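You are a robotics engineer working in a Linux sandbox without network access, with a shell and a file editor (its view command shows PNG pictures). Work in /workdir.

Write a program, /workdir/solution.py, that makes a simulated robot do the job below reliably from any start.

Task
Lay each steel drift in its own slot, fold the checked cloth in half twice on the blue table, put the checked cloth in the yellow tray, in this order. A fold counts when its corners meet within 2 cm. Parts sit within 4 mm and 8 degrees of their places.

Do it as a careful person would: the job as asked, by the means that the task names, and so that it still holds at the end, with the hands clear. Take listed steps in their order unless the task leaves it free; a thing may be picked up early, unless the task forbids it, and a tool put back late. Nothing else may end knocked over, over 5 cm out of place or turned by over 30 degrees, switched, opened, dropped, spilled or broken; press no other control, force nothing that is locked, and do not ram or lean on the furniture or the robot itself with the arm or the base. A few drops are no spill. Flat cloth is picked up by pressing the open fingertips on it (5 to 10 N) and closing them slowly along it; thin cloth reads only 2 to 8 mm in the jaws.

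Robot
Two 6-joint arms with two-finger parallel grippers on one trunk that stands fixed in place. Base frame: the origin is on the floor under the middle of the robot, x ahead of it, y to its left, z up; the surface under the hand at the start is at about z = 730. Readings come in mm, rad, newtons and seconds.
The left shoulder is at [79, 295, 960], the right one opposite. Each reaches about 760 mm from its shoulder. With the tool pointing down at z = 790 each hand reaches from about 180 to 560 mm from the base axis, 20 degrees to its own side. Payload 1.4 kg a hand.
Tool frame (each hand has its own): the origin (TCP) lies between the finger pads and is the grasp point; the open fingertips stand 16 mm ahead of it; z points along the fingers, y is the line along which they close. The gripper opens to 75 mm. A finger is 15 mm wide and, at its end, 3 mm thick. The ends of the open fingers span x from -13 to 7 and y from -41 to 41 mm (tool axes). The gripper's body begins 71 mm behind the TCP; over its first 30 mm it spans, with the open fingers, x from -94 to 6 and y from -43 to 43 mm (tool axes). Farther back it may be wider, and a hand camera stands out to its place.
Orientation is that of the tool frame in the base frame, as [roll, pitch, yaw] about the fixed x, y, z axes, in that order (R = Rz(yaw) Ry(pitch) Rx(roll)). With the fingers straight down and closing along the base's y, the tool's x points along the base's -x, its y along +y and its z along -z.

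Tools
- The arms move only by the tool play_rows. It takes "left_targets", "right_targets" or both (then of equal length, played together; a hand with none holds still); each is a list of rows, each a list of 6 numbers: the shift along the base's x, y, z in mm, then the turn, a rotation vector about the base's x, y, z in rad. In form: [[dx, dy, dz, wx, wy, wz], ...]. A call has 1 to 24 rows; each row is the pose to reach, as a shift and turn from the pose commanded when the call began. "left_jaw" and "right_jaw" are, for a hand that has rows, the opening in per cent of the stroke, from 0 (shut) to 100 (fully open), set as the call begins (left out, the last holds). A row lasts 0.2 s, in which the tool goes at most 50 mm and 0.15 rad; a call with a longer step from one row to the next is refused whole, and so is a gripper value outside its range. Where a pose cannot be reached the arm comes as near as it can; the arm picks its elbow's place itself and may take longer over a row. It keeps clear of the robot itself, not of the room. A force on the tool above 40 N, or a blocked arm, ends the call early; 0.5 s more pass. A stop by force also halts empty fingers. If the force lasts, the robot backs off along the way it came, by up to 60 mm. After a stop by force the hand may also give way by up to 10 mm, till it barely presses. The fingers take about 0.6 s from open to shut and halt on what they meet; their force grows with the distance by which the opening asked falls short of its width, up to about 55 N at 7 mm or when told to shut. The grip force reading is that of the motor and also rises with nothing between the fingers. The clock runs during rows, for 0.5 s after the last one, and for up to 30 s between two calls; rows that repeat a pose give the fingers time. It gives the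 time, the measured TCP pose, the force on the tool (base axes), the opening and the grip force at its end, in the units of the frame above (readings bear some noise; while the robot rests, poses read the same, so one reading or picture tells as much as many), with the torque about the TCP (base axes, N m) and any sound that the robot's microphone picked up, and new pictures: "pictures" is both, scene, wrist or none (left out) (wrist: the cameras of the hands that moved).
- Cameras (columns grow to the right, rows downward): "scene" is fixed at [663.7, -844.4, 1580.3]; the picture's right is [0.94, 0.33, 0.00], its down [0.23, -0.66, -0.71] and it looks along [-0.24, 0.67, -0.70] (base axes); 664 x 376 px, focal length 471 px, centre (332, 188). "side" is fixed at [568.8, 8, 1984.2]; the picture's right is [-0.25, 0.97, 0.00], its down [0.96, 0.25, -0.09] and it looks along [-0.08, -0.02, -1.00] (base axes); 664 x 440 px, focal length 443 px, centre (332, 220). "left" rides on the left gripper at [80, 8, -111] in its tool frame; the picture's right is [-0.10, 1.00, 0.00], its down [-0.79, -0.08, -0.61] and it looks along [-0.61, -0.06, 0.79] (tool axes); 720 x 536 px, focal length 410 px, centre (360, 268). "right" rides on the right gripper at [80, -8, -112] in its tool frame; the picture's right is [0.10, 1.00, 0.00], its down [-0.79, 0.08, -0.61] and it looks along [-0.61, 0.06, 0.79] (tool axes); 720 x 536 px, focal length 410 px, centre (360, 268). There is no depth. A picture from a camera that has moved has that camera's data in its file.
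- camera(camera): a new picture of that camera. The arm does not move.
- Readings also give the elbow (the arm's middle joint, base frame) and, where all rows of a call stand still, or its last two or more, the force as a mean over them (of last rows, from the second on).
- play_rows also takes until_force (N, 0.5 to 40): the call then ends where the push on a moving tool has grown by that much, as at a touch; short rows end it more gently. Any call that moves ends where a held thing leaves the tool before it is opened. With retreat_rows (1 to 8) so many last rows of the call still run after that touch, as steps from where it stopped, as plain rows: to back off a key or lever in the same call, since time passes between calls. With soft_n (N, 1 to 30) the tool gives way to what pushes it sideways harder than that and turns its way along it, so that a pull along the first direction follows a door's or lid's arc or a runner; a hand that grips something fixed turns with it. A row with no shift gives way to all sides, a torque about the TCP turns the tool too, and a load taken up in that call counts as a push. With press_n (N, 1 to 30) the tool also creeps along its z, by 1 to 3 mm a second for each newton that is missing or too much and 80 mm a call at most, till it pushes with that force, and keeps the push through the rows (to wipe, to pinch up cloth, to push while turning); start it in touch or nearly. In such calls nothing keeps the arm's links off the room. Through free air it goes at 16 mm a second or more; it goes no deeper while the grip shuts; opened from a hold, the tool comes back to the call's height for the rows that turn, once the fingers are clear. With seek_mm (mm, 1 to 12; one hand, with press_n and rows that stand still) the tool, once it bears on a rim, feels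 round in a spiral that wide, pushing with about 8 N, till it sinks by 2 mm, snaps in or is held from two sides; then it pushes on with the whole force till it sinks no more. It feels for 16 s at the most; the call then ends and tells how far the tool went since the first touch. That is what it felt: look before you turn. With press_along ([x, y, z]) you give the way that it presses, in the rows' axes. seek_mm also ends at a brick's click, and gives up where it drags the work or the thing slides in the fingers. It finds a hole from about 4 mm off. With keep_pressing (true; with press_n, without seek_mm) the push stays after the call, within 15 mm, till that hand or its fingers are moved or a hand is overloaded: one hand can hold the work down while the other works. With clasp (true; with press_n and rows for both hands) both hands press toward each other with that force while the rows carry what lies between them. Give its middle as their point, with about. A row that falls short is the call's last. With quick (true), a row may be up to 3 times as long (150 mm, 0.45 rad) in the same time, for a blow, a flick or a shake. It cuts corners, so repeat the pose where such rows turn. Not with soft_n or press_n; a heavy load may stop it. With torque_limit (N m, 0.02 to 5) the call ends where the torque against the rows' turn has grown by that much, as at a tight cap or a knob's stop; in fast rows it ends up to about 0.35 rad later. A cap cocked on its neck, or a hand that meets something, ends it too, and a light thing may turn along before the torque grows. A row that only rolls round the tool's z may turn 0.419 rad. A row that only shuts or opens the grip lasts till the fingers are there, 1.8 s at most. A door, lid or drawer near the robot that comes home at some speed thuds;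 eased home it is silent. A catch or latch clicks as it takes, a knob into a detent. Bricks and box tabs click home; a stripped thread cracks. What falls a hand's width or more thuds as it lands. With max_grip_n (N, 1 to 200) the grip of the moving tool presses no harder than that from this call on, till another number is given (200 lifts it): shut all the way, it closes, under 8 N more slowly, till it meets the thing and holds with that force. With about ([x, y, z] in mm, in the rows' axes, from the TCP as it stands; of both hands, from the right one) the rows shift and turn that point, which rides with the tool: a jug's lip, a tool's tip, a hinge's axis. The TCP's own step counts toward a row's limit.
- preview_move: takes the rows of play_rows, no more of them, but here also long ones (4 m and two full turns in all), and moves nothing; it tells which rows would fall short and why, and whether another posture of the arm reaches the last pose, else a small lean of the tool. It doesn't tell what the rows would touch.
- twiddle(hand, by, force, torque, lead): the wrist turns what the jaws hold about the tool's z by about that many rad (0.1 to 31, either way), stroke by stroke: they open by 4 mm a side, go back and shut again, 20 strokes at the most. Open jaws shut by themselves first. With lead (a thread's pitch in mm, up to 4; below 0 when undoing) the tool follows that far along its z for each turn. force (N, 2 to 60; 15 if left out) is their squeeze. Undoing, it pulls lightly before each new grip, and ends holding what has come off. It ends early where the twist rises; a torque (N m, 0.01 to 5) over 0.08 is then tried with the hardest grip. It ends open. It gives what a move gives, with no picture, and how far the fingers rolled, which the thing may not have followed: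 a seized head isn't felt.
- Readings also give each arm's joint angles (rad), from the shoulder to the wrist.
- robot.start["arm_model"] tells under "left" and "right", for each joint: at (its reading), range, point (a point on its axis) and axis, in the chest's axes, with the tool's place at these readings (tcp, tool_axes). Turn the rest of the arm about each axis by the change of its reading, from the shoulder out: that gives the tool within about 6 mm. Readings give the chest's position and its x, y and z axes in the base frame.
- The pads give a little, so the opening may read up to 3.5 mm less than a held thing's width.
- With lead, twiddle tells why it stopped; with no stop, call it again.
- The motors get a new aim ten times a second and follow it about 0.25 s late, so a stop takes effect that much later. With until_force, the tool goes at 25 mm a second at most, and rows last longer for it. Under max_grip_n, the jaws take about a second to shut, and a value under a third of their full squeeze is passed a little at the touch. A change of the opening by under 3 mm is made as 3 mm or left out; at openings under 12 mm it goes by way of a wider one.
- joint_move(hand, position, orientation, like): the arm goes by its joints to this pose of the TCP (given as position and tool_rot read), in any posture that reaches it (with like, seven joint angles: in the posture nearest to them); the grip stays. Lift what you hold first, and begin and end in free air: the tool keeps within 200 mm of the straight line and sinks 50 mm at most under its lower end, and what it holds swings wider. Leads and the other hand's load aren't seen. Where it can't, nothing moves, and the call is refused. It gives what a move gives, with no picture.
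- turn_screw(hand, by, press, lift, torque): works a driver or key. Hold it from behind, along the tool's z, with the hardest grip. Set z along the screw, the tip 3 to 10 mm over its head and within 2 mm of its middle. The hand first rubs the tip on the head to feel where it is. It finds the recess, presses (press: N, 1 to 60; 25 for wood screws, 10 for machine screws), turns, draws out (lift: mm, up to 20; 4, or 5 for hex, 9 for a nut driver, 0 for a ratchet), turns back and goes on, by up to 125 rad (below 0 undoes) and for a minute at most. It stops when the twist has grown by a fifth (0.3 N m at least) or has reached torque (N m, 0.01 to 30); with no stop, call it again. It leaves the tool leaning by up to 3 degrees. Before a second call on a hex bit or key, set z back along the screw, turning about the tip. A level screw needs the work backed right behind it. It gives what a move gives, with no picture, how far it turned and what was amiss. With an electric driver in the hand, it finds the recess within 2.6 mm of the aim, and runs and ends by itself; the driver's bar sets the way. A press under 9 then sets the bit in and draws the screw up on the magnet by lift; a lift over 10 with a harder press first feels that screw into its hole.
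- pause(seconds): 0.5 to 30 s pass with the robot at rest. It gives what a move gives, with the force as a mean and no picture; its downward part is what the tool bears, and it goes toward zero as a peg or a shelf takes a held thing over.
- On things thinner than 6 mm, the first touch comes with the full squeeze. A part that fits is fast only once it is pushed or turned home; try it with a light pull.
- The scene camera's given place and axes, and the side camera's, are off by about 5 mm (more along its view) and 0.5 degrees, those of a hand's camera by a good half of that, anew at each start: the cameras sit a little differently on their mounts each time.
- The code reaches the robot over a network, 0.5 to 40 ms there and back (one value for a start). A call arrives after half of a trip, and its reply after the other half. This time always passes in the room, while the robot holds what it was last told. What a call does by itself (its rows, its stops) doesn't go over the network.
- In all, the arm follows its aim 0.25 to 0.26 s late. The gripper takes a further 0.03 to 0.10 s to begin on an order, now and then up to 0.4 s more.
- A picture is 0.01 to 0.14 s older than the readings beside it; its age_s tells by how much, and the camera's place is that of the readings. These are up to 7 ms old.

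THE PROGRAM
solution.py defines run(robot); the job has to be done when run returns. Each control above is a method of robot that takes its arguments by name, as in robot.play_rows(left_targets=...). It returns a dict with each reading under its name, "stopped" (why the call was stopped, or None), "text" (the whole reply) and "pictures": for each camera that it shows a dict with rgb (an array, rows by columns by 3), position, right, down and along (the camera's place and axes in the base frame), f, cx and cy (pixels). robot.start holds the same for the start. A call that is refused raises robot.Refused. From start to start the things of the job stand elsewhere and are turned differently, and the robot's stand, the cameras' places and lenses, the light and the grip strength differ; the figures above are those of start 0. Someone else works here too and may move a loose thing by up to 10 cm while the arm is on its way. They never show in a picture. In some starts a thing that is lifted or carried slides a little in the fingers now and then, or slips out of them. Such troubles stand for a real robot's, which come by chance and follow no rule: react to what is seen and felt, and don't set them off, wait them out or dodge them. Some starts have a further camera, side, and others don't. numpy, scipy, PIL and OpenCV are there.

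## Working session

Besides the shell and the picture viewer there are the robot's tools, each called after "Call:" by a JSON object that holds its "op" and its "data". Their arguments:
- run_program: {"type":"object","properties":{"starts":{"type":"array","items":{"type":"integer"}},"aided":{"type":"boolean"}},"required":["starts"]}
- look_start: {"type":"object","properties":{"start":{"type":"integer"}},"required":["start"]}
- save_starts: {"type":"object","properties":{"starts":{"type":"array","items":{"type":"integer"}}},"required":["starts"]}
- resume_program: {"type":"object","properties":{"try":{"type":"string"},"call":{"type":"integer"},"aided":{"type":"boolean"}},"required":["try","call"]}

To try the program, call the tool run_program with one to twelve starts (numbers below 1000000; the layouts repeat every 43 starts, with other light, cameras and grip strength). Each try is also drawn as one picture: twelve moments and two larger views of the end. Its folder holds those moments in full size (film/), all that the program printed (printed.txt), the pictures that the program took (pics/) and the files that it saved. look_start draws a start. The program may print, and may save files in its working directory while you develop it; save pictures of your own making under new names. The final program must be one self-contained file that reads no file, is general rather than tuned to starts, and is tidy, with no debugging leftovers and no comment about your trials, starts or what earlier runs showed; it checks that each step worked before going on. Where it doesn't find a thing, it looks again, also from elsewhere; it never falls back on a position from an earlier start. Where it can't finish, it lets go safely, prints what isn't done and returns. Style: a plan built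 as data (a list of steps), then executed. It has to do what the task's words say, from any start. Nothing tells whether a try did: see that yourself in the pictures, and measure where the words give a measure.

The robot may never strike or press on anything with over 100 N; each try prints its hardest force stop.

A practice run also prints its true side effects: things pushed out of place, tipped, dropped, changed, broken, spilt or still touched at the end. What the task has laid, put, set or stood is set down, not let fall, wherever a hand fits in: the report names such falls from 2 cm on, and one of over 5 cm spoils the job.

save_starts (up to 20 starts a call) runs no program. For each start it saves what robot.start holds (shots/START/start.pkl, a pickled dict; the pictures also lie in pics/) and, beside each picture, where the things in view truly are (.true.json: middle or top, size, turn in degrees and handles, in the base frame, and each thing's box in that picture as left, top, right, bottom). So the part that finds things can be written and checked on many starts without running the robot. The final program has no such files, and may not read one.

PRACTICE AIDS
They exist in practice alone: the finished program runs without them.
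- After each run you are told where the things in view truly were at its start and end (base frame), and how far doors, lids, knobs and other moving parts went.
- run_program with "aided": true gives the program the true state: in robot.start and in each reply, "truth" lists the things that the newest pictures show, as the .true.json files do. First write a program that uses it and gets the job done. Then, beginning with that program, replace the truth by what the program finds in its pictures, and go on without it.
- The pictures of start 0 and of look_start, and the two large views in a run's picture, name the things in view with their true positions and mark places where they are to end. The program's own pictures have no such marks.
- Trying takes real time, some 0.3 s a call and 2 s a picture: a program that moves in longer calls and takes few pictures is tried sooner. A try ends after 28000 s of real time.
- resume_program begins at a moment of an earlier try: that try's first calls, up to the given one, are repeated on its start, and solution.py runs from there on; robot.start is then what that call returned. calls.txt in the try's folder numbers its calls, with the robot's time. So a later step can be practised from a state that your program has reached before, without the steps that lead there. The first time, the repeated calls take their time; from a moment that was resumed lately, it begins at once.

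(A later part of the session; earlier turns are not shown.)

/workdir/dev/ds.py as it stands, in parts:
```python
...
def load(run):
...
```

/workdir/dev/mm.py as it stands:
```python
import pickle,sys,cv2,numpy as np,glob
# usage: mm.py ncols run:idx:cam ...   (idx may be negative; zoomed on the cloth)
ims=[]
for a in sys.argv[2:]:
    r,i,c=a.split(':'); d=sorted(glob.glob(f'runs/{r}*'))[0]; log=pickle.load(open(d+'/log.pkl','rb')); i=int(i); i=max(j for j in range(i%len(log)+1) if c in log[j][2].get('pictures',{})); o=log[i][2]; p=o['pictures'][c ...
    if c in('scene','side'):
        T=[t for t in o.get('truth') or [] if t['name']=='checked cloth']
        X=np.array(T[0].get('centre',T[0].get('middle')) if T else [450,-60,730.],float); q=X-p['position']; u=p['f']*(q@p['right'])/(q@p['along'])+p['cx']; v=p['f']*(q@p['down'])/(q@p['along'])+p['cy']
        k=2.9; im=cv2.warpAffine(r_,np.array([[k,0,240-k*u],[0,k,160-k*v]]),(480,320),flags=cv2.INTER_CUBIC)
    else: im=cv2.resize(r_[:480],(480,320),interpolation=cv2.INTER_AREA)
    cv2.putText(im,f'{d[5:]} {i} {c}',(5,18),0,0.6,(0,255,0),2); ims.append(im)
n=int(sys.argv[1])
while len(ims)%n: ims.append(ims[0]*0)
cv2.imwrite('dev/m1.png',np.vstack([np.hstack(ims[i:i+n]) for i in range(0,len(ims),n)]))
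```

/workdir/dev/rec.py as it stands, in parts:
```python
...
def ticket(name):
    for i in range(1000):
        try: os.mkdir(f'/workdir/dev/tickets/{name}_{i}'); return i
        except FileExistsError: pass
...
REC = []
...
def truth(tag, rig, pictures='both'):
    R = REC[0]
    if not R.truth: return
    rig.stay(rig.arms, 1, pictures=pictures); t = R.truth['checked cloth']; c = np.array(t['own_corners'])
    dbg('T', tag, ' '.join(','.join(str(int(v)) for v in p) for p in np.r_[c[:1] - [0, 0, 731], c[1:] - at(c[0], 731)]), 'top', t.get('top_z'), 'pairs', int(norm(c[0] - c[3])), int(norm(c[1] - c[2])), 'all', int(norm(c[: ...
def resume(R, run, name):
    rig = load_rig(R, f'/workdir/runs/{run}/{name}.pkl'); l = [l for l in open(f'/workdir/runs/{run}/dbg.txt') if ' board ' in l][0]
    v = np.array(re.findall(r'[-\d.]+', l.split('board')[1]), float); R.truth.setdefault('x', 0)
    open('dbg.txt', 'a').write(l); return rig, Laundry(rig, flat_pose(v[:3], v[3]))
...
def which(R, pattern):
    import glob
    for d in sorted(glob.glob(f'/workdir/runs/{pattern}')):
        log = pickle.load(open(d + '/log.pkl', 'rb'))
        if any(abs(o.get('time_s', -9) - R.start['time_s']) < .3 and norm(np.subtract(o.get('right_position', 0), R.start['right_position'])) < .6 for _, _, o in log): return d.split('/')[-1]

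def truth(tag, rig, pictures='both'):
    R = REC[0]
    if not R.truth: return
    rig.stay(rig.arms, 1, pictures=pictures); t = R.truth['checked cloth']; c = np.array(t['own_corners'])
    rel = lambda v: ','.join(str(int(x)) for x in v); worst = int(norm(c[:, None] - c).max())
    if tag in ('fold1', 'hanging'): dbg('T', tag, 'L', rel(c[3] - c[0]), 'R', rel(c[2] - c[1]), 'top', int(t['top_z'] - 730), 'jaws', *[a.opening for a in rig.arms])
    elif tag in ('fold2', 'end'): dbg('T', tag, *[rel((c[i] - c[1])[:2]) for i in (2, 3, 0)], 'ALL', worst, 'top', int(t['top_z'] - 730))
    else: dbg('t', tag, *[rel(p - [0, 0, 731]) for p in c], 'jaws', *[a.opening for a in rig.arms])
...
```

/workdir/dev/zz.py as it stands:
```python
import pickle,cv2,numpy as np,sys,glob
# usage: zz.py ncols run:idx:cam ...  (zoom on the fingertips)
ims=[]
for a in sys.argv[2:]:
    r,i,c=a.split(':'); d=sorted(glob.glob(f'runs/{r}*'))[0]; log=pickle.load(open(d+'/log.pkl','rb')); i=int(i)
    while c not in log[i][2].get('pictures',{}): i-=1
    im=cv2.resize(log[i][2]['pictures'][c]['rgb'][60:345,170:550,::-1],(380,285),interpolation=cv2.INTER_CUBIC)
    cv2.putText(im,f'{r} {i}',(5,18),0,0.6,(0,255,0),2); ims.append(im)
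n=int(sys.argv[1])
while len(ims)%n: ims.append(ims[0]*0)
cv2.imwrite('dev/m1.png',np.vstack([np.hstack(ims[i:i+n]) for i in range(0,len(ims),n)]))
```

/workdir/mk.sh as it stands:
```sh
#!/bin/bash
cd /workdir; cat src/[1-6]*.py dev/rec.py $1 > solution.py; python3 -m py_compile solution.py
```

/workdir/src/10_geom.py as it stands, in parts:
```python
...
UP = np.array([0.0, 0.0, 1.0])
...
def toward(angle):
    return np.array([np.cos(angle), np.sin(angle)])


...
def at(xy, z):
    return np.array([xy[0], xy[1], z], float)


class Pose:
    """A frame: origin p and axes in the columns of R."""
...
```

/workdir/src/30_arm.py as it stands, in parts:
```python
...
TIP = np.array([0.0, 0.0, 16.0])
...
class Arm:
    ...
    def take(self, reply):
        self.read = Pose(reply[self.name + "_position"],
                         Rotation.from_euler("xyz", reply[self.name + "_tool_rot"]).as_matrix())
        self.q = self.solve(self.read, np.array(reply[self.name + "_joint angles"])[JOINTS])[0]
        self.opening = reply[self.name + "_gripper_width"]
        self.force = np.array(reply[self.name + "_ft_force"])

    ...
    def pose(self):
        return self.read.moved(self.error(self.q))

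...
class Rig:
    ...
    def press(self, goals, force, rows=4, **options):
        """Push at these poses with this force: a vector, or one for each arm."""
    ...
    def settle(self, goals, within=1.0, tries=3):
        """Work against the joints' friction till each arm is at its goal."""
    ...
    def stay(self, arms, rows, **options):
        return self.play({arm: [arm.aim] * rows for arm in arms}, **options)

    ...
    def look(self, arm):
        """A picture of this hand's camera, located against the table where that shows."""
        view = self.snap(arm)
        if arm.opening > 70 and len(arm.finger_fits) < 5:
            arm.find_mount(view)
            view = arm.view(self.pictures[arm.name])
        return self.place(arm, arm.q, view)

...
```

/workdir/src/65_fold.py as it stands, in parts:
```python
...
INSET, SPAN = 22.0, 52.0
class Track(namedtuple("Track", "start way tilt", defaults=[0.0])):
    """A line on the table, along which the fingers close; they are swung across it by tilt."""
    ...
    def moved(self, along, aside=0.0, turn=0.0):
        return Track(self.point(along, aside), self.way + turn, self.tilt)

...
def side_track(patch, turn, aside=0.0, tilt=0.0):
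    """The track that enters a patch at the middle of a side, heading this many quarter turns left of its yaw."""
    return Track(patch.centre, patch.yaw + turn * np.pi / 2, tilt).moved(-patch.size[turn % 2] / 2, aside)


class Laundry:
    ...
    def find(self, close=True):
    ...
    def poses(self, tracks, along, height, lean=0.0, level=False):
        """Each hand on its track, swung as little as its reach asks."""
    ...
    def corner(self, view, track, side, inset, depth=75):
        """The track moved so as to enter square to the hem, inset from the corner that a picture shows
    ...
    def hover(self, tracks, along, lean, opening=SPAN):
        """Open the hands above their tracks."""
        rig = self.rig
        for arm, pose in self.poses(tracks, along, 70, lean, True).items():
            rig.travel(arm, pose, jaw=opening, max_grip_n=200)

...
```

```bash
cd /workdir; for d in runs/08[234]*; do echo $d; tail -12 $d/dbg.txt | grep -v corner | cut -c1-150; done; python3 dev/mm.py 4 082:15:left 082:20:left 082:24:left 082:-1:scene 083:15:left 083:20:left 083:24:left 083:-1:scene 084:15:left 084:20:left 084:23:left 084:-1:scene
```

```text
runs/082_start33
6 near [-0.3 -5.7] [1.9 1. ] 111.79
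15 T scoop 7.3 3.4 jaws 2.3 3.1
15 at 27.03 26.42
17 t high 389,107,172 540,72,6 543,71,0 390,108,167 jaws 2.3 3.1
19 t spread 454,83,93 540,72,6 543,71,0 455,84,88 jaws 2.3 3.1
21 bottom [-15.1   9.2] [ 2.4 12.4] 109.16 116.58
25 t landed 485,74,19 536,76,6 539,75,0 487,75,14 jaws 2.3 3.1
27 t opened 481,81,22 537,76,4 540,75,0 487,75,24 jaws 44.5 44.5
30 T fold2 62,-32,8 37,-6,-3 40,-7,-5 ALL 70 top 32
runs/083_start20
6 near [-2.1  1.4] [-4.5  9.9] 111.39
15 T scoop 6.5 2.9 jaws 5.8 2.9
15 at 31.21 29.12
17 t high 341,123,179 494,70,3 497,71,0 342,122,172 jaws 5.8 2.9
19 t spread 407,97,98 493,71,3 496,71,0 408,96,91 jaws 5.8 2.9
21 bottom [-18.6   4.9] [-14.1  15.3] 111.22 122.5
25 t landed 441,89,24 493,71,3 496,71,0 441,88,17 jaws 5.8 2.9
27 t opened 447,90,30 493,71,3 496,72,0 445,91,28 jaws 43.9 44.6
30 T fold2 10,-3,-14 8,-4,-15 10,-3,-17 ALL 19 top 26
runs/084_start14
6 near [ 0.1 -2.8] [ 0.9 -0.9] 114.33
15 T scoop 6.9 3.6 jaws 6.3 3.0
15 at 29.93 28.42
17 t high 342,110,177 492,51,2 498,56,0 342,110,169 jaws 6.3 3.0
19 t spread 404,81,96 492,51,2 498,56,0 404,82,88 jaws 6.3 3.0
21 bottom [-14.5   0.7] [-2.3 17.2] 103.2 123.04
23 t landed 441,70,26 494,52,2 498,58,0 441,71,18 jaws 6.3 3.0
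25 t opened 449,71,29 494,52,2 498,58,0 447,73,28 jaws 44.4 43.8
28 T fold2 10,-8,-10 8,-6,-11 11,-1,-13 ALL 17 top 17
```

View /workdir/dev/m1.png

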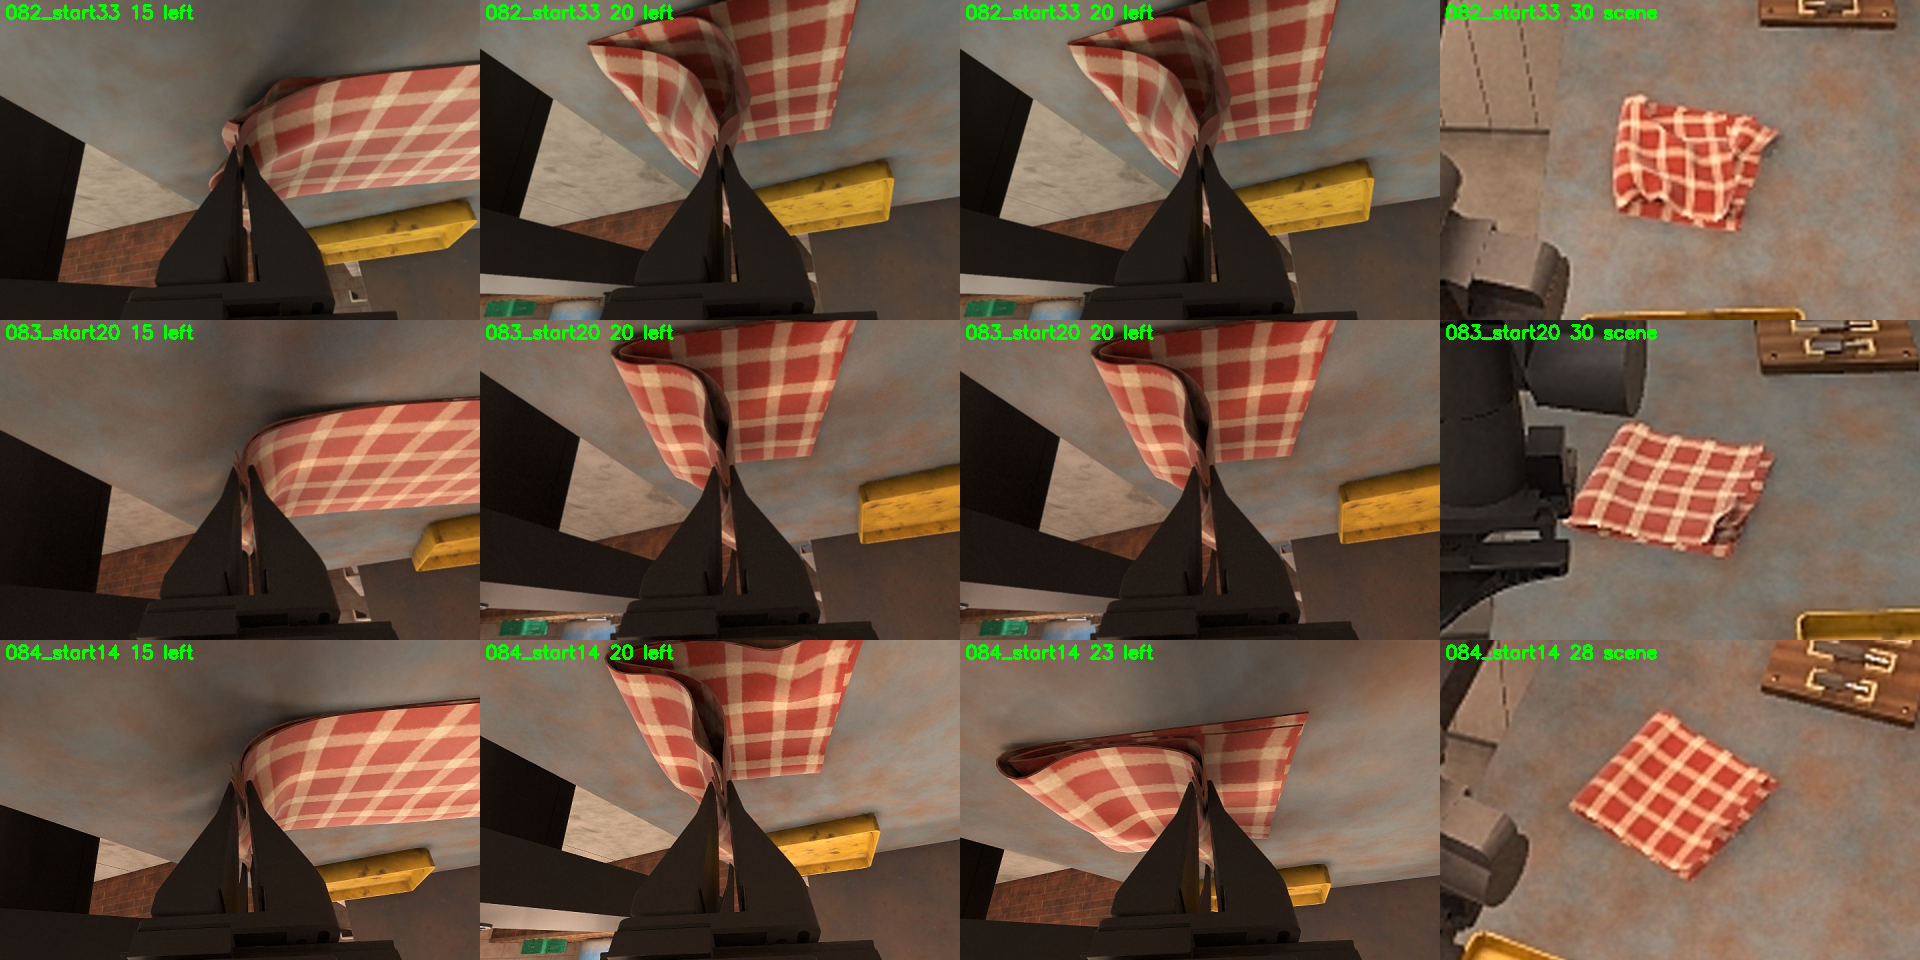

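```bash
cd /workdir; cat > dev/t60.py <<'E'
import pickle,glob,sys,numpy as np
from scipy.spatial.transform import Rotation as Ro
np.set_printoptions(suppress=True,precision=2,linewidth=200)
for d in sorted(sum([glob.glob('runs/'+p) for p in sys.argv[1:]],[])):
    log=pickle.load(open(d+'/log.pkl','rb'))
    idx=[i for i,(n,k,o) in enumerate(log) if k.get('left_jaw')==0 and k.get('right_jaw')==0 and o.get('pictures') and log[i-1][2].get('left_gripper_width',0)>40]
    if not idx: continue
    i=idx[-1]; s=''
    for h in('left','right'):
        o=log[i-1][2]; R=Ro.from_euler('xyz',o[h+'_tool_rot']).as_matrix(); y=R[:,1]*np.sign(R[0,1]); F=np.array(o[h+'_ft_force']); T=np.array(o[h+'_wrist_torque'])-np.cross(R[:,2]*.016,F)
        p=log[i-2][2]; T0=np.array(p.get(h+'_wrist_torque',[0,0,0])); ax=np.cross(y,[0,0,1]); R0=Ro.from_euler('xyz',p.get(h+'_tool_rot',[0,0,0])).as_matrix()
        c=log[i][2]; Rc=Ro.from_euler('xyz',c[h+'_tool_rot']).as_matrix()
        s+=f" | {h} Fz {F[2]:.0f} Fy {F@y:.1f} T {T@ax:+.2f} (free {T0@ax:+.2f}) lean {y[2]:+.3f} was {(R0[:,1]*np.sign(R0[0,1]))[2]:+.3f} then {(Rc[:,1]*np.sign(Rc[0,1]))[2]:+.3f} jaw {log[i+3][2][h+'_gripper_width']} {log[i+3][2][h+'_finger_force']}"
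    print(d[5:],s)
E
python3 dev/t60.py '074*' '07[678]*' '08[234]*'
```

```text
074_start12  | left Fz 15 Fy -1.5 T +0.42 (free +0.24) lean +0.061 was +0.068 then +0.107 jaw 1.8 59.6 | right Fz 17 Fy 2.0 T -0.49 (free -0.28) lean +0.057 was +0.074 then +0.081 jaw 2.4 60.0
074_start14  | left Fz 14 Fy -2.0 T +0.22 (free -0.01) lean +0.001 was +0.028 then +0.045 jaw 2.1 54.2 | right Fz 18 Fy 1.0 T -0.41 (free +0.02) lean +0.030 was +0.053 then +0.055 jaw 2.4 54.4
074_start15  | left Fz 12 Fy -0.6 T +0.17 (free +0.01) lean +0.026 was +0.052 then +0.069 jaw 2.4 56.4 | right Fz 16 Fy 0.5 T -0.42 (free +0.05) lean +0.033 was +0.058 then +0.056 jaw 10.6 50.7
074_start20  | left Fz 12 Fy -2.2 T +0.35 (free -0.03) lean -0.014 was +0.012 then +0.029 jaw 3.2 5.7 | right Fz 16 Fy 0.9 T -0.44 (free +0.00) lean +0.006 was +0.022 then +0.031 jaw 2.9 9.8
074_start3  | left Fz 13 Fy -1.0 T +0.32 (free -0.02) lean +0.055 was +0.080 then +0.099 jaw 2.2 52.7 | right Fz 14 Fy 0.4 T -0.39 (free +0.02) lean -0.001 was +0.024 then +0.023 jaw 1.9 51.9
074_start33  | left Fz 14 Fy -1.1 T +0.12 (free +0.01) lean +0.064 was +0.096 then +0.112 jaw 1.8 52.9 | right Fz 17 Fy 0.5 T -0.26 (free -0.00) lean +0.035 was +0.066 then +0.067 jaw 2.3 53.4
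076_start15  | left Fz 12 Fy -1.6 T +0.40 (free +0.01) lean +0.017 was +0.055 then +0.057 jaw 2.9 7.0 | right Fz 15 Fy 1.7 T -0.40 (free -0.03) lean +0.019 was +0.039 then +0.044 jaw 3.9 56.4
077_start3  | left Fz 14 Fy -1.1 T +0.46 (free -0.01) lean +0.044 was +0.071 then +0.073 jaw 7.1 13.4 | right Fz 14 Fy 0.4 T -0.46 (free +0.01) lean -0.017 was +0.008 then +0.008 jaw 3.7 18.6
078_start33  | left Fz 12 Fy -1.2 T +0.39 (free +0.01) lean +0.045 was +0.078 then +0.089 jaw 2.3 53.3 | right Fz 16 Fy 1.5 T -0.35 (free -0.01) lean +0.029 was +0.053 then +0.054 jaw 3.6 52.7
082_start33  | left Fz 22 Fy -1.5 T +0.72 (free -0.01) lean +0.031 was +0.066 then +0.093 jaw 2.3 52.7 | right Fz 27 Fy -0.4 T -0.20 (free +0.01) lean +0.021 was +0.048 then +0.054 jaw 3.1 52.5
083_start20  | left Fz 22 Fy -4.0 T +0.81 (free +0.01) lean -0.040 was -0.016 then +0.030 jaw 5.8 35.7 | right Fz 27 Fy 0.3 T -0.21 (free +0.04) lean -0.016 was +0.001 then +0.021 jaw 2.9 57.2
084_start14  | left Fz 21 Fy -3.3 T +0.80 (free +0.04) lean -0.018 was -0.001 then +0.047 jaw 6.3 31.9 | right Fz 28 Fy -0.5 T -0.35 (free +0.01) lean +0.008 was +0.034 then +0.043 jaw 3.0 53.9
```

```bash
cd /workdir; cat > dev/e37.py <<'E'
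def go(R):
    run = which(R, '074_start*'); rig, C = resume(R, run, 'rig3'); print(run)
    for a in rig.arms: a.take(R.start); a.aim = a.read
    strip = C.find(False); edge = side_track(strip, 0, 0, 0.47); tracks = {a: edge.moved(0, a.side * (80 - INSET)) for a in rig.arms}
    C.hover(tracks, 0, 0.0)
    tracks = {a: C.corner(rig.look(a), t, a.side, INSET)._replace(way=t.way) for a, t in tracks.items()}
    W = 66; lean = 2.5 / W; arms = rig.arms
    goals, above = (C.poses(tracks, W / 2 - 8, 2.2 + rise, lean, True) for rise in (0, 12))
    C.go(tracks, (W / 2 - 8, 32, lean, True), (W / 2 - 8, 14, lean, True), pace=20, hold=1, jaw=W)
    rig.settle(above, 1.5, 2); rig.press(goals, -19 * UP, rows=5, pictures='wrist')
    def show():
        a = rig.left; o = R.last; y = a.read.R[:, 1]; T = np.array(o['left_wrist_torque']) @ np.cross(y, UP); c = np.array(R.truth['checked cloth']['own_corners']); u = toward(edge.way); p = tracks[a].start
        print(R.n, a.opening, 'at', round((a.pose(TIP)[:2] - p) @ u, 1), 'z', a.pose(TIP)[2].round(1), 'lean', a.pose.R[2, 1].round(3), 'Fz', a.force[2], 'Fy', (a.force @ y).round(1), 'T', T.round(2), 'corners', ((c[[0, 3], :2] - p) @ u).round(), c[[0, 3], 2] - 731)
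    show()
    for w in (56, 46, 36, 26, 16, 0):
        rig.stay(arms, 2, jaw=w, pictures='wrist'); show()
    rig.stay(arms, 3, pictures='wrist'); show()
E
./mk.sh dev/e37.py
```

```text
(no output)
```

Call:
{"op": "resume_program", "data": {"try": "074_start33", "call": 272, "aided": true}}

```text
start 33: the program ran to its end; ended at 512 s after 17 calls; force stops 0; side effects: wiper is still touched; picture: runs/085_start33/film.png
truly, at the start (base frame, mm): long drift middle [395.0, 266.0, 738.0], turned -91.0 degrees; medium drift middle [386.0, 436.0, 738.0], turned 67.0 degrees; short drift middle [496.0, 245.0, 738.0], turned -88.0 degrees; stubby drift middle [335.0, 284.0, 738.0], turned 84.0 degrees; tiny drift middle [487.0, 463.0, 738.0], turned -118.0 degrees; checked cloth middle [586.0, 34.0, 731.0], its own corners [[435.0, 196.0, 731.0], [427.0, -120.0, 731.0], [740.0, -128.0, 731.0], [750.0, 187.0, 731.0]], 100% lying open; blue table top [595.0, 85.0, 730.0], turned -90.0 degrees; yellow tray top [474.0, -305.0, 734.0], turned -86.0 degrees; yellow tray middle [474.0, -305.0, 745.0], turned -86.0 degrees
truly, at the end (base frame, mm): long drift middle [629.0, 436.0, 754.0], turned 0.0 degrees; medium drift middle [629.0, 387.0, 754.0], turned 0.0 degrees; short drift middle [629.0, 340.0, 754.0], turned 0.0 degrees; stubby drift middle [629.0, 291.0, 754.0], turned 0.0 degrees; tiny drift middle [631.0, 243.0, 754.0], turned -180.0 degrees; checked cloth middle [483.0, -5.0, 733.0], its own corners [[395.0, 105.0, 736.0], [651.0, 10.0, 737.0], [655.0, 7.0, 731.0], [395.0, 104.0, 735.0]], 48% lying open; blue table top [595.0, 85.0, 730.0], turned -90.0 degrees; yellow tray top [474.0, -305.0, 734.0], turned -86.0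 degrees; yellow tray middle [474.0, -305.0, 745.0], turned -86.0 degrees
074_start33
10 65.8 at 13.3 z 731.1 lean 0.003 Fz 23.1 Fy -1.9 T 0.75 corners [-4. -3.] [1. 0.]
11 55.6 at 17.2 z 731.0 lean 0.018 Fz 21.5 Fy -1.3 T 0.57 corners [-5. -3.] [1. 0.]
  STOP 12 stopped in row 2 (right hand): the held thing left the tool; the commanded pose is now the measured one
12 45.8 at 23.7 z 734.7 lean 0.042 Fz 0.6 Fy 0.3 T 0.0 corners [-1.  1.] [1. 0.]
13 35.9 at 24.2 z 734.5 lean 0.045 Fz 0.9 Fy 1.8 T 0.01 corners [5. 4.] [5. 0.]
14 25.7 at 23.2 z 735.1 lean 0.037 Fz -0.1 Fy 0.0 T 0.0 corners [9. 9.] [4. 2.]
15 15.9 at 23.6 z 735.2 lean 0.039 Fz 2.0 Fy 0.4 T -0.01 corners [13. 15.] [4. 3.]
16 3.1 at 24.5 z 735.2 lean 0.042 Fz 1.4 Fy -0.3 T 0.0 corners [22. 22.] [5. 4.]
17 3.1 at 24.5 z 735.2 lean 0.042 Fz 1.6 Fy 0.9 T 0.0 corners [22. 22.] [5. 4.]
```

```bash
cd /workdir; python3 dev/zz.py 4 085:10:left 085:11:left 085:12:left 085:13:left 085:14:left 085:15:left 085:16:left 082:11:left
```

```text
(no output)
```

View /workdir/dev/m1.png

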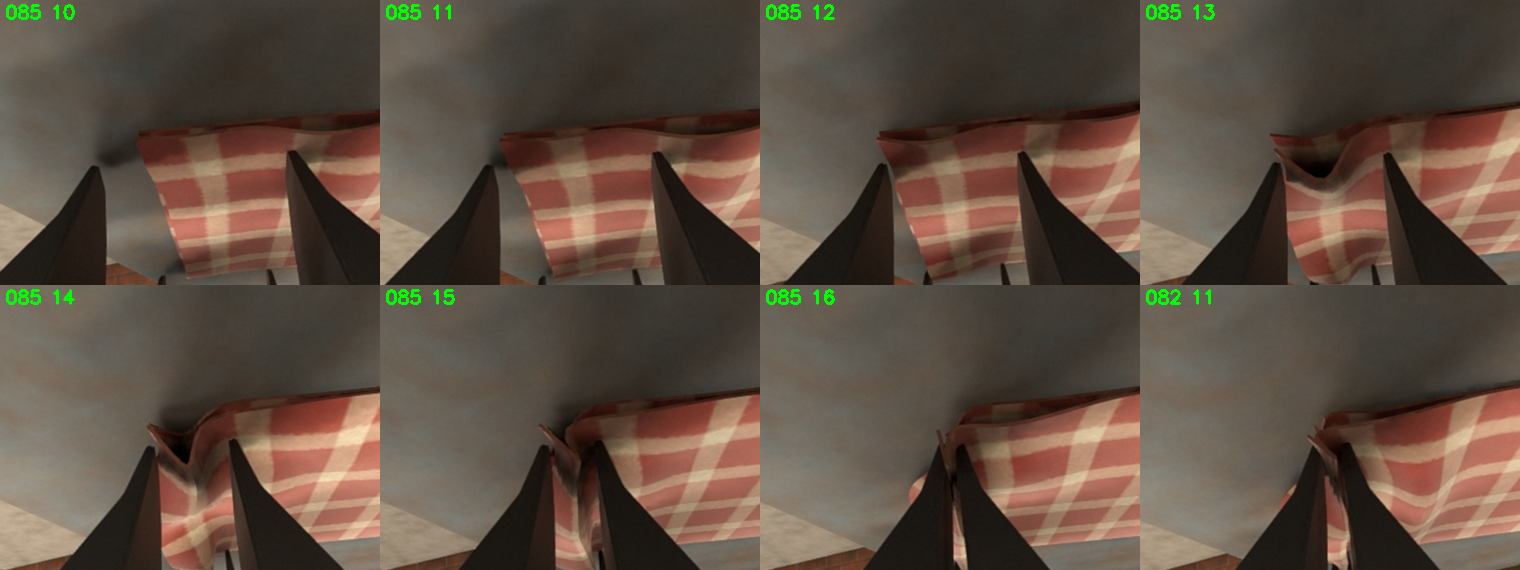

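```bash
cd /workdir; cat > dev/e38.py <<'E'
def cs(rig, pictures='scene'):
    rig.stay(rig.arms, 1, pictures=pictures); return np.array(REC[0].truth['checked cloth']['own_corners'])
def grab(C, tracks, cap, gap, F, t, grip):
    rig = C.rig; arms = rig.arms; W = cap + gap; lean = t / W; mid = W / 2 - gap
    goals, above = (C.poses(tracks, mid, 1 + t / 2 + rise, lean, True) for rise in (0, 10))
    C.go(tracks, (mid, 32, lean, True), (mid, 12, lean, True), pace=20, hold=1, jaw=W, max_grip_n=200)
    rig.settle(above, 1.5, 2); rig.press(goals, -3 * UP, rows=3); rig.press(goals, -F * UP, rows=3)
    c = np.array(REC[0].truth['checked cloth']['own_corners']); a = rig.left; u = toward(tracks[a].way)
    inner = ((a.pose(TIP)[:2] - c[[0, 3], :2]) @ u + W / 2).round().astype(int)
    stop = rig.stay(arms, 6, jaw=0, max_grip_n=grip, pictures='wrist'); j = [a.opening for a in arms]
    rig.press({a: Pose(at(a.pose.p, goals[a].p[2]), goals[a].R) for a in arms}, -UP); rig.stay(arms, 3)
    return {a: tr._replace(start=a.pose(TIP)[:2]) for a, tr in tracks.items()}, j, inner
TR = [(45, 8, 15, 3, 60), (58, 8, 15, 3, 60), (45, 8, 15, 3, 20), (51, 8, 15, 3, 20)] * 2
def go(R):
    run = which(R, '074_start*'); rig, C = resume(R, run, 'rig3')
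    for a in rig.arms: a.take(R.start); a.aim = a.read
    k = ticket('v'); home = None
    for T in TR[k % len(TR):] + TR[:k % len(TR)]:
      try:
        strip = C.find(False)
        if home is None: home = strip.centre
        if (home - strip.centre) @ toward(strip.yaw) > 25:
            tr = {rig.right: Track(strip.centre, strip.yaw).moved(50, 0, np.pi / 2)}; d = (home - strip.centre) @ toward(strip.yaw) + 12
            C.go(tr, (0, 60), (0, 15), jaw=40, max_grip_n=200, pace=30); rig.press(C.poses(tr, 0, 3), -3 * UP); tr = {rig.right: tr[rig.right].moved(0, -d)}
            C.go(tr, (0, 3), pace=10, hold=2, force=-3 * UP); C.go(tr, (0, 20), (0, 80)); strip = C.find(False)
        c0 = cs(rig); top = R.truth['checked cloth']['top_z'] - 730; u = toward(strip.yaw)
        edge = side_track(strip, 0, 0, 0.47); tracks = {a: edge.moved(0, a.side * (80 - INSET)) for a in rig.arms}
        C.hover(tracks, 0, 0.06)
        seen = {a: C.corner(rig.look(a), t, a.side, INSET)._replace(way=t.way) for a, t in tracks.items()}
        held, j, inner = grab(C, seen, *T); n = R.n
        C.go(held, (2, 25, .05), (8, 60, .05), pace=12); c = cs(rig, 'wrist'); jj = [a.opening for a in rig.arms]; tip = rig.left.pose(TIP)
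        print(n, *T, '| top', int(top), 'in', *inner, 'jaws', *j, '>', *jj, int(R.last['left_finger_force']), 'z', *(c[[0, 3], 2] - tip[2]).round().astype(int), 's', *(316 - (c[[1, 2], :2] - tip[:2]) @ u - 12).round().astype(int))
        C.go(held, (0, 30), (-8, 16), pace=12, hold=1); rig.stay(rig.arms, 5, jaw=44); C.go(held, (-12, 9), (-50, 9), (-50, 80), pace=12)
      except Trouble as e: print(e); break
E
./mk.sh dev/e38.py
```

```text
(no output)
```

Call:
{"op": "resume_program", "data": {"try": "074_start33", "call": 272, "aided": true}}

```text
start 33: the program ran to its end; ended at 870 s after 189 calls; force stops 1, the hardest at 40 N; side effects: none; picture: runs/086_start33/film.png
truly, at the start (base frame, mm): long drift middle [395.0, 266.0, 738.0], turned -91.0 degrees; medium drift middle [386.0, 436.0, 738.0], turned 67.0 degrees; short drift middle [496.0, 245.0, 738.0], turned -88.0 degrees; stubby drift middle [335.0, 284.0, 738.0], turned 84.0 degrees; tiny drift middle [487.0, 463.0, 738.0], turned -118.0 degrees; checked cloth middle [586.0, 34.0, 731.0], its own corners [[435.0, 196.0, 731.0], [427.0, -120.0, 731.0], [740.0, -128.0, 731.0], [750.0, 187.0, 731.0]], 100% lying open; blue table top [595.0, 85.0, 730.0], turned -90.0 degrees; yellow tray top [474.0, -305.0, 734.0], turned -86.0 degrees; yellow tray middle [474.0, -305.0, 745.0], turned -86.0 degrees
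truly, at the end (base frame, mm): long drift middle [629.0, 436.0, 754.0], turned 0.0 degrees; medium drift middle [629.0, 387.0, 754.0], turned 0.0 degrees; short drift middle [629.0, 340.0, 754.0], turned 0.0 degrees; stubby drift middle [629.0, 291.0, 754.0], turned 0.0 degrees; tiny drift middle [631.0, 243.0, 754.0], turned -180.0 degrees; checked cloth middle [479.0, -6.0, 732.0], its own corners [[308.0, 9.0, 735.0], [602.0, 116.0, 736.0], [607.0, 117.0, 731.0], [312.0, 11.0, 736.0]], 53% lying open; blue table top [595.0, 85.0, 730.0], turned -90.0 degrees; yellow tray top [474.0, -305.0, 734.0], turned -86.0 degrees; yellow tray middle [474.0, -305.0, 745.0], turned -86.0 degrees
  STOP 11 stopped in row 4 (right hand): the force on the tool passed its limit at 40 N (the readings are from after the stop); the commanded pose is now the measured one
15 45 8 15 3 60 | top 7 in 42 40 jaws 2.6 5.7 > 2.6 5.7 52 z -2 8 s 44 41
41 58 8 15 3 60 | top 21 in 38 57 jaws 2.9 2.3 > 2.9 1.6 53 z 10 23 s 64 60
  STOP 56 stopped in row 2 (left hand): the arm was blocked (hand on the other arm); the commanded pose is now the measured one
  REACH 56
61 45 8 15 3 20 | top 19 in 31 41 jaws 5.2 4.7 > 3.4 4.4 23 z 1 23 s 52 47
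87 51 8 15 3 20 | top 25 in 38 50 jaws 3.1 3.1 > 3.1 3.1 21 z 10 23 s 64 59
113 45 8 15 3 60 | top 23 in 24 46 jaws 5.2 3.1 > 3.4 3.1 37 z -2 25 s 70 65
133 58 8 15 3 60 | top 24 in 80 105 jaws 7.0 3.4 > 4.2 3.4 52 z -22 -49 s 128 122
158 45 8 15 3 20 | top 17 in 42 47 jaws 3.4 7.0 > 3.1 5.2 23 z 4 2 s 58 52
184 51 8 15 3 20 | top 13 in 49 49 jaws 5.2 7.3 > 2.6 5.5 20 z 0 -1 s 51 46
```

Call:
{"op": "resume_program", "data": {"try": "074_start15", "call": 193, "aided": true}}

```text
start 15: the program ran to its end; ended at 742 s after 190 calls; force stops 0; side effects: none; picture: runs/087_start15/film.png
truly, at the start (base frame, mm): long drift middle [309.0, 207.0, 738.0], turned -90.0 degrees; medium drift middle [432.0, 151.0, 738.0], turned 84.0 degrees; short drift middle [485.0, 90.0, 738.0], turned -90.0 degrees; stubby drift middle [552.0, 370.0, 738.0], turned -169.0 degrees; tiny drift middle [386.0, 50.0, 738.0], turned -167.0 degrees; checked cloth middle [574.0, -138.0, 731.0], its own corners [[404.0, 4.0, 731.0], [435.0, -310.0, 731.0], [747.0, -280.0, 731.0], [718.0, 34.0, 731.0]], 100% lying open; blue table top [595.0, -65.0, 730.0], turned -90.0 degrees; yellow tray top [439.0, -448.0, 734.0], turned -93.0 degrees; yellow tray middle [439.0, -448.0, 745.0], turned -93.0 degrees
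truly, at the end (base frame, mm): long drift middle [629.0, 286.0, 754.0], turned 0.0 degrees; medium drift middle [629.0, 239.0, 754.0], turned 0.0 degrees; short drift middle [629.0, 190.0, 754.0], turned 1.0 degrees; stubby drift middle [629.0, 141.0, 754.0], turned -178.0 degrees; tiny drift middle [629.0, 94.0, 754.0], turned 180.0 degrees; checked cloth middle [452.0, -25.0, 733.0], its own corners [[306.0, 31.0, 731.0], [584.0, 72.0, 734.0], [603.0, 67.0, 731.0], [345.0, -3.0, 731.0]], 50% lying open; blue table top [595.0, -65.0, 730.0], turned -90.0 degrees; yellow tray top [439.0, -448.0, 734.0], turned -93.0 degrees; yellow tray middle [439.0, -448.0, 745.0], turned -93.0 degrees
truly, parts that move: door turns from 0 (shut) to 100 (open) degrees: 0 at the start, 0 to 0 on the way, 0 at the end
15 58 8 15 3 60 | top 8 in 62 60 jaws 3.4 5.0 > 2.7 4.8 17 z 0 -60 s 55 53
41 45 8 15 3 20 | top 24 in 39 49 jaws 5.5 5.7 > 3.4 5.7 24 z -2 4 s 61 58
67 51 8 15 3 20 | top 24 in 46 58 jaws 10.2 5.7 > 3.5 5.5 21 z -3 -5 s 64 62
87 45 8 15 3 60 | top 22 in 71 90 jaws 11.9 12.7 > 11.9 12.7 56 z -59 -62 s 59 55
113 58 8 15 3 60 | top 21 in 42 63 jaws 2.9 6.6 > 2.7 4.1 55 z 16 -1 s 73 66
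139 45 8 15 3 20 | top 17 in 49 43 jaws 15.8 7.7 > 15.5 7.6 16 z 18 -60 s 54 46
165 51 8 15 3 20 | top 13 in 57 50 jaws 10.5 6.9 > 3.4 5.6 22 z -3 2 s 59 52
185 45 8 15 3 60 | top 12 in 107 99 jaws 5.5 2.8 > 2.4 2.7 56 z -16 -58 s 113 94
```

Call:
{"op": "resume_program", "data": {"try": "074_start3", "call": 213, "aided": true}}

```text
start 3: the program ran to its end; ended at 754 s after 183 calls; force stops 2, the hardest at 40 N; side effects: none; picture: runs/088_start3/film.png
truly, at the start (base frame, mm): long drift middle [367.0, 248.0, 738.0], turned 93.0 degrees; medium drift middle [320.0, 302.0, 738.0], turned -84.0 degrees; short drift middle [415.0, 275.0, 738.0], turned -85.0 degrees; stubby drift middle [533.0, 467.0, 738.0], turned -60.0 degrees; tiny drift middle [438.0, 168.0, 738.0], turned -88.0 degrees; checked cloth middle [435.0, -31.0, 731.0], its own corners [[257.0, 101.0, 731.0], [307.0, -211.0, 731.0], [617.0, -162.0, 731.0], [568.0, 150.0, 731.0]], 100% lying open; blue table top [545.0, 35.0, 730.0], turned -90.0 degrees; yellow tray top [479.0, -329.0, 734.0], turned -90.0 degrees; yellow tray middle [479.0, -329.0, 745.0], turned -90.0 degrees
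truly, at the end (base frame, mm): long drift middle [579.0, 386.0, 754.0], turned 0.0 degrees; medium drift middle [579.0, 338.0, 754.0], turned 0.0 degrees; short drift middle [579.0, 290.0, 754.0], turned 0.0 degrees; stubby drift middle [579.0, 242.0, 754.0], turned 180.0 degrees; tiny drift middle [579.0, 194.0, 754.0], turned 0.0 degrees; checked cloth middle [427.0, -4.0, 732.0], its own corners [[283.0, 73.0, 743.0], [586.0, 61.0, 735.0], [590.0, 63.0, 731.0], [283.0, 75.0, 737.0]], 51% lying open; blue table top [545.0, 35.0, 730.0], turned -90.0 degrees; yellow tray top [479.0, -329.0, 734.0], turned -90.0 degrees; yellow tray middle [479.0, -329.0, 745.0], turned -90.0 degrees
  STOP 11 stopped in row 4 (right hand): the force on the tool passed its limit at 40 N (the readings are from after the stop); the commanded pose is now the measured one
15 45 8 15 3 20 | top 8 in 50 55 jaws 2.5 14.3 > 2.5 14.3 21 z 13 -62 s 61 58
41 51 8 15 3 20 | top 11 in 62 65 jaws 3.7 8.1 > 3.4 5.0 21 z -1 -3 s 64 60
61 45 8 15 3 60 | top 9 in 54 56 jaws 3.4 6.2 > 3.4 4.3 51 z 1 -3 s 65 62
87 58 8 15 3 60 | top 10 in 69 67 jaws 3.4 4.3 > 3.4 4.3 52 z 0 3 s 66 62
106 45 8 15 3 20 | top 11 in 54 56 jaws 4.3 5.6 > 4.0 5.6 21 z 1 -2 s 68 63
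132 51 8 15 3 20 | top 15 in 61 61 jaws 9.9 5.9 > 3.7 5.3 18 z -1 -2 s 66 61
  STOP 148 stopped in row 4 (right hand): the force on the tool passed its limit at 40 N (the readings are from after the stop); the commanded pose is now the measured one
152 45 8 15 3 60 | top 13 in 56 55 jaws 4.3 4.7 > 4.3 4.7 51 z 1 -3 s 65 61
178 58 8 15 3 60 | top 16 in 69 70 jaws 4.0 6.5 > 4.0 6.2 51 z 7 1 s 83 79
```

```bash
cd /workdir; python3 dev/zz.py 4 087:13:left 087:17:left 088:13:left 088:17:left 086:13:left 086:17:left 087:39:left 087:43:left
```

```text
(no output)
```

View /workdir/dev/m1.png

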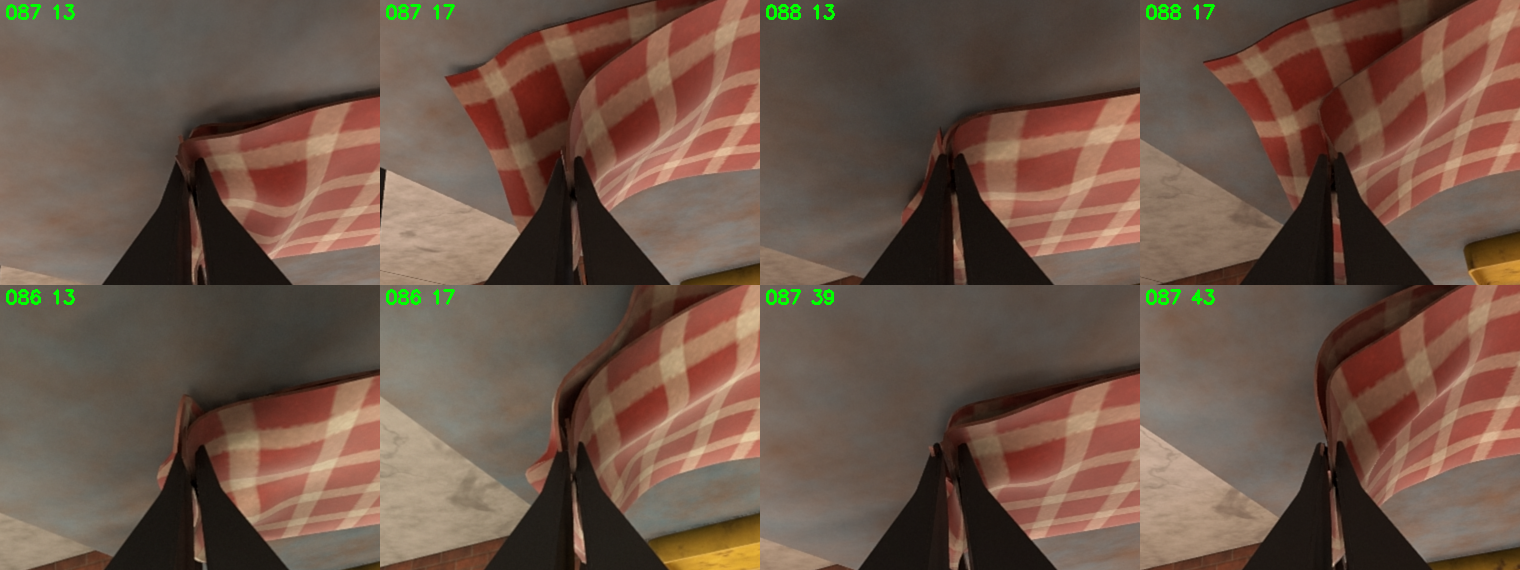

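```bash
cd /workdir; grep -n "def put_away" -A32 dev/old_fold_v3.py; grep -n "FAR_FOCUS =" src/*.py; grep -h " corner " runs/074*/dbg.txt runs/08[2-4]*/dbg.txt | awk '{printf "%d/%d ", $3,$4}'; grep -n "self.board\b" src/55_drifts.py src/50_board.py | head -5
```

```text
224:    def put_away(self):
225-        rig, arm = self.rig, self.rig.right
226-        self.find_tray()
227-        packet = self.find()
228-        track = self.scoop(arm, hem_track(packet, -1, X['bias']), 0.17)
229-        bed = Track(plan_points(self.tray, [[X['bias'], -44]])[0], self.tray.yaw + np.pi / 2)
230-        tilt = next(tilt for tilt in np.arange(0, 0.7, 0.05) if rig.reaches(arm, bed.hand(-20, 70, 0.2, tilt), bed.hand(-20, 10, 0.2, tilt)))
231-        way = bed.way + np.clip(wrap(heading(track.point(60) - bed.point(110)) - bed.way), -0.5, 0.5)
232-        stops = [Track(track.point(20), (way + track.way) / 2).hand(0, 95, 0.1, tilt / 2),
233-                 Track(bed.point(110), (way + bed.way) / 2).hand(0, 95, 0.2, tilt)]
234-        rig.move({arm: stops + [bed.hand(along, height, 0.2, tilt) for along, height in ((55, 68), (10, 30), (0, 15))]}, pace=15)
235-        truth('laid', rig)
236-        rig.stay([arm], 4, jaw=45)
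237-        rig.move({arm: [bed.hand(along, height, 0.2, tilt) for along, height in ((-20, 22), (-22, 60), (0, 120))]}, pace=12)
src/55_drifts.py:5:NEAR_FOCUS, MID_FOCUS, FAR_FOCUS = np.array([[-24.0, 0, 94], [-40, 0, 150], [-45, 0, 220]])
173/418 322/113 264/186 215/183 421/88 44/434 1292/128 20/0 128/427 441/114 29/329 46/440 61/389 57/424 129/146 39/0 49/417 54/393 575/225 55/293 35/280 24/431 101/27 20/0 168/378 77/426 216/260 61/273 207/283 112/467 84/267 14/0 91/419 47/406 57/293 53/317 59/385 148/281 25/54 27/453 88/415 151/409 235/238 350/263 41/363 136/335 47/103 110/324 61/359 61/392 44/0 34/348 118/323 109/424 30/3 17/248 72/380 53/429 41/1 49/320 src/55_drifts.py:32:        self.board = self.cloth = None
src/55_drifts.py:45:                    self.board = flat_pose(at(board.p, SLOT_FLOOR), board.yaw)
src/55_drifts.py:50:        return self.board * flat_pose([0, drift.slot, HEX_FLAT], 0)
src/55_drifts.py:61:        for solid in view.project(self.board(solids)):
src/55_drifts.py:68:        board = self.board([[x, y, 0] for x in (-60, -10, 0, 10, 60) for y in range(-108, 109, 4)])
```

```bash
cd /workdir; grep -B2 bottom runs/084*/dbg.txt runs/083*/dbg.txt runs/077*/dbg.txt| cut -d- -f2- | cut -c1-120; python3 dev/mm.py 4 084:21:right 083:21:right 077:20:right 084:26:left
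```

```text
20 corner 41.02 1.25 [-14.5   0.7] 0.03
21 corner 49.59 320.4 [-2.3 17.2] 0.06
14.5   0.7] [-2.3 17.2] 103.2 123.04
-
20 corner 30.83 3.3 [-18.6   4.9] 0.02
21 corner 17.09 248.03 [-14.1  15.3] 0.0
18.6   4.9] [-14.1  15.3] 111.22 122.5
-
19 corner 15.07 4.58 [-13.3   1. ] 0.03
20 corner 13.5 316.71 [-6.2 11.4] 0.02
13.3   1. ] [-6.2 11.4] 106.78 118.99
```

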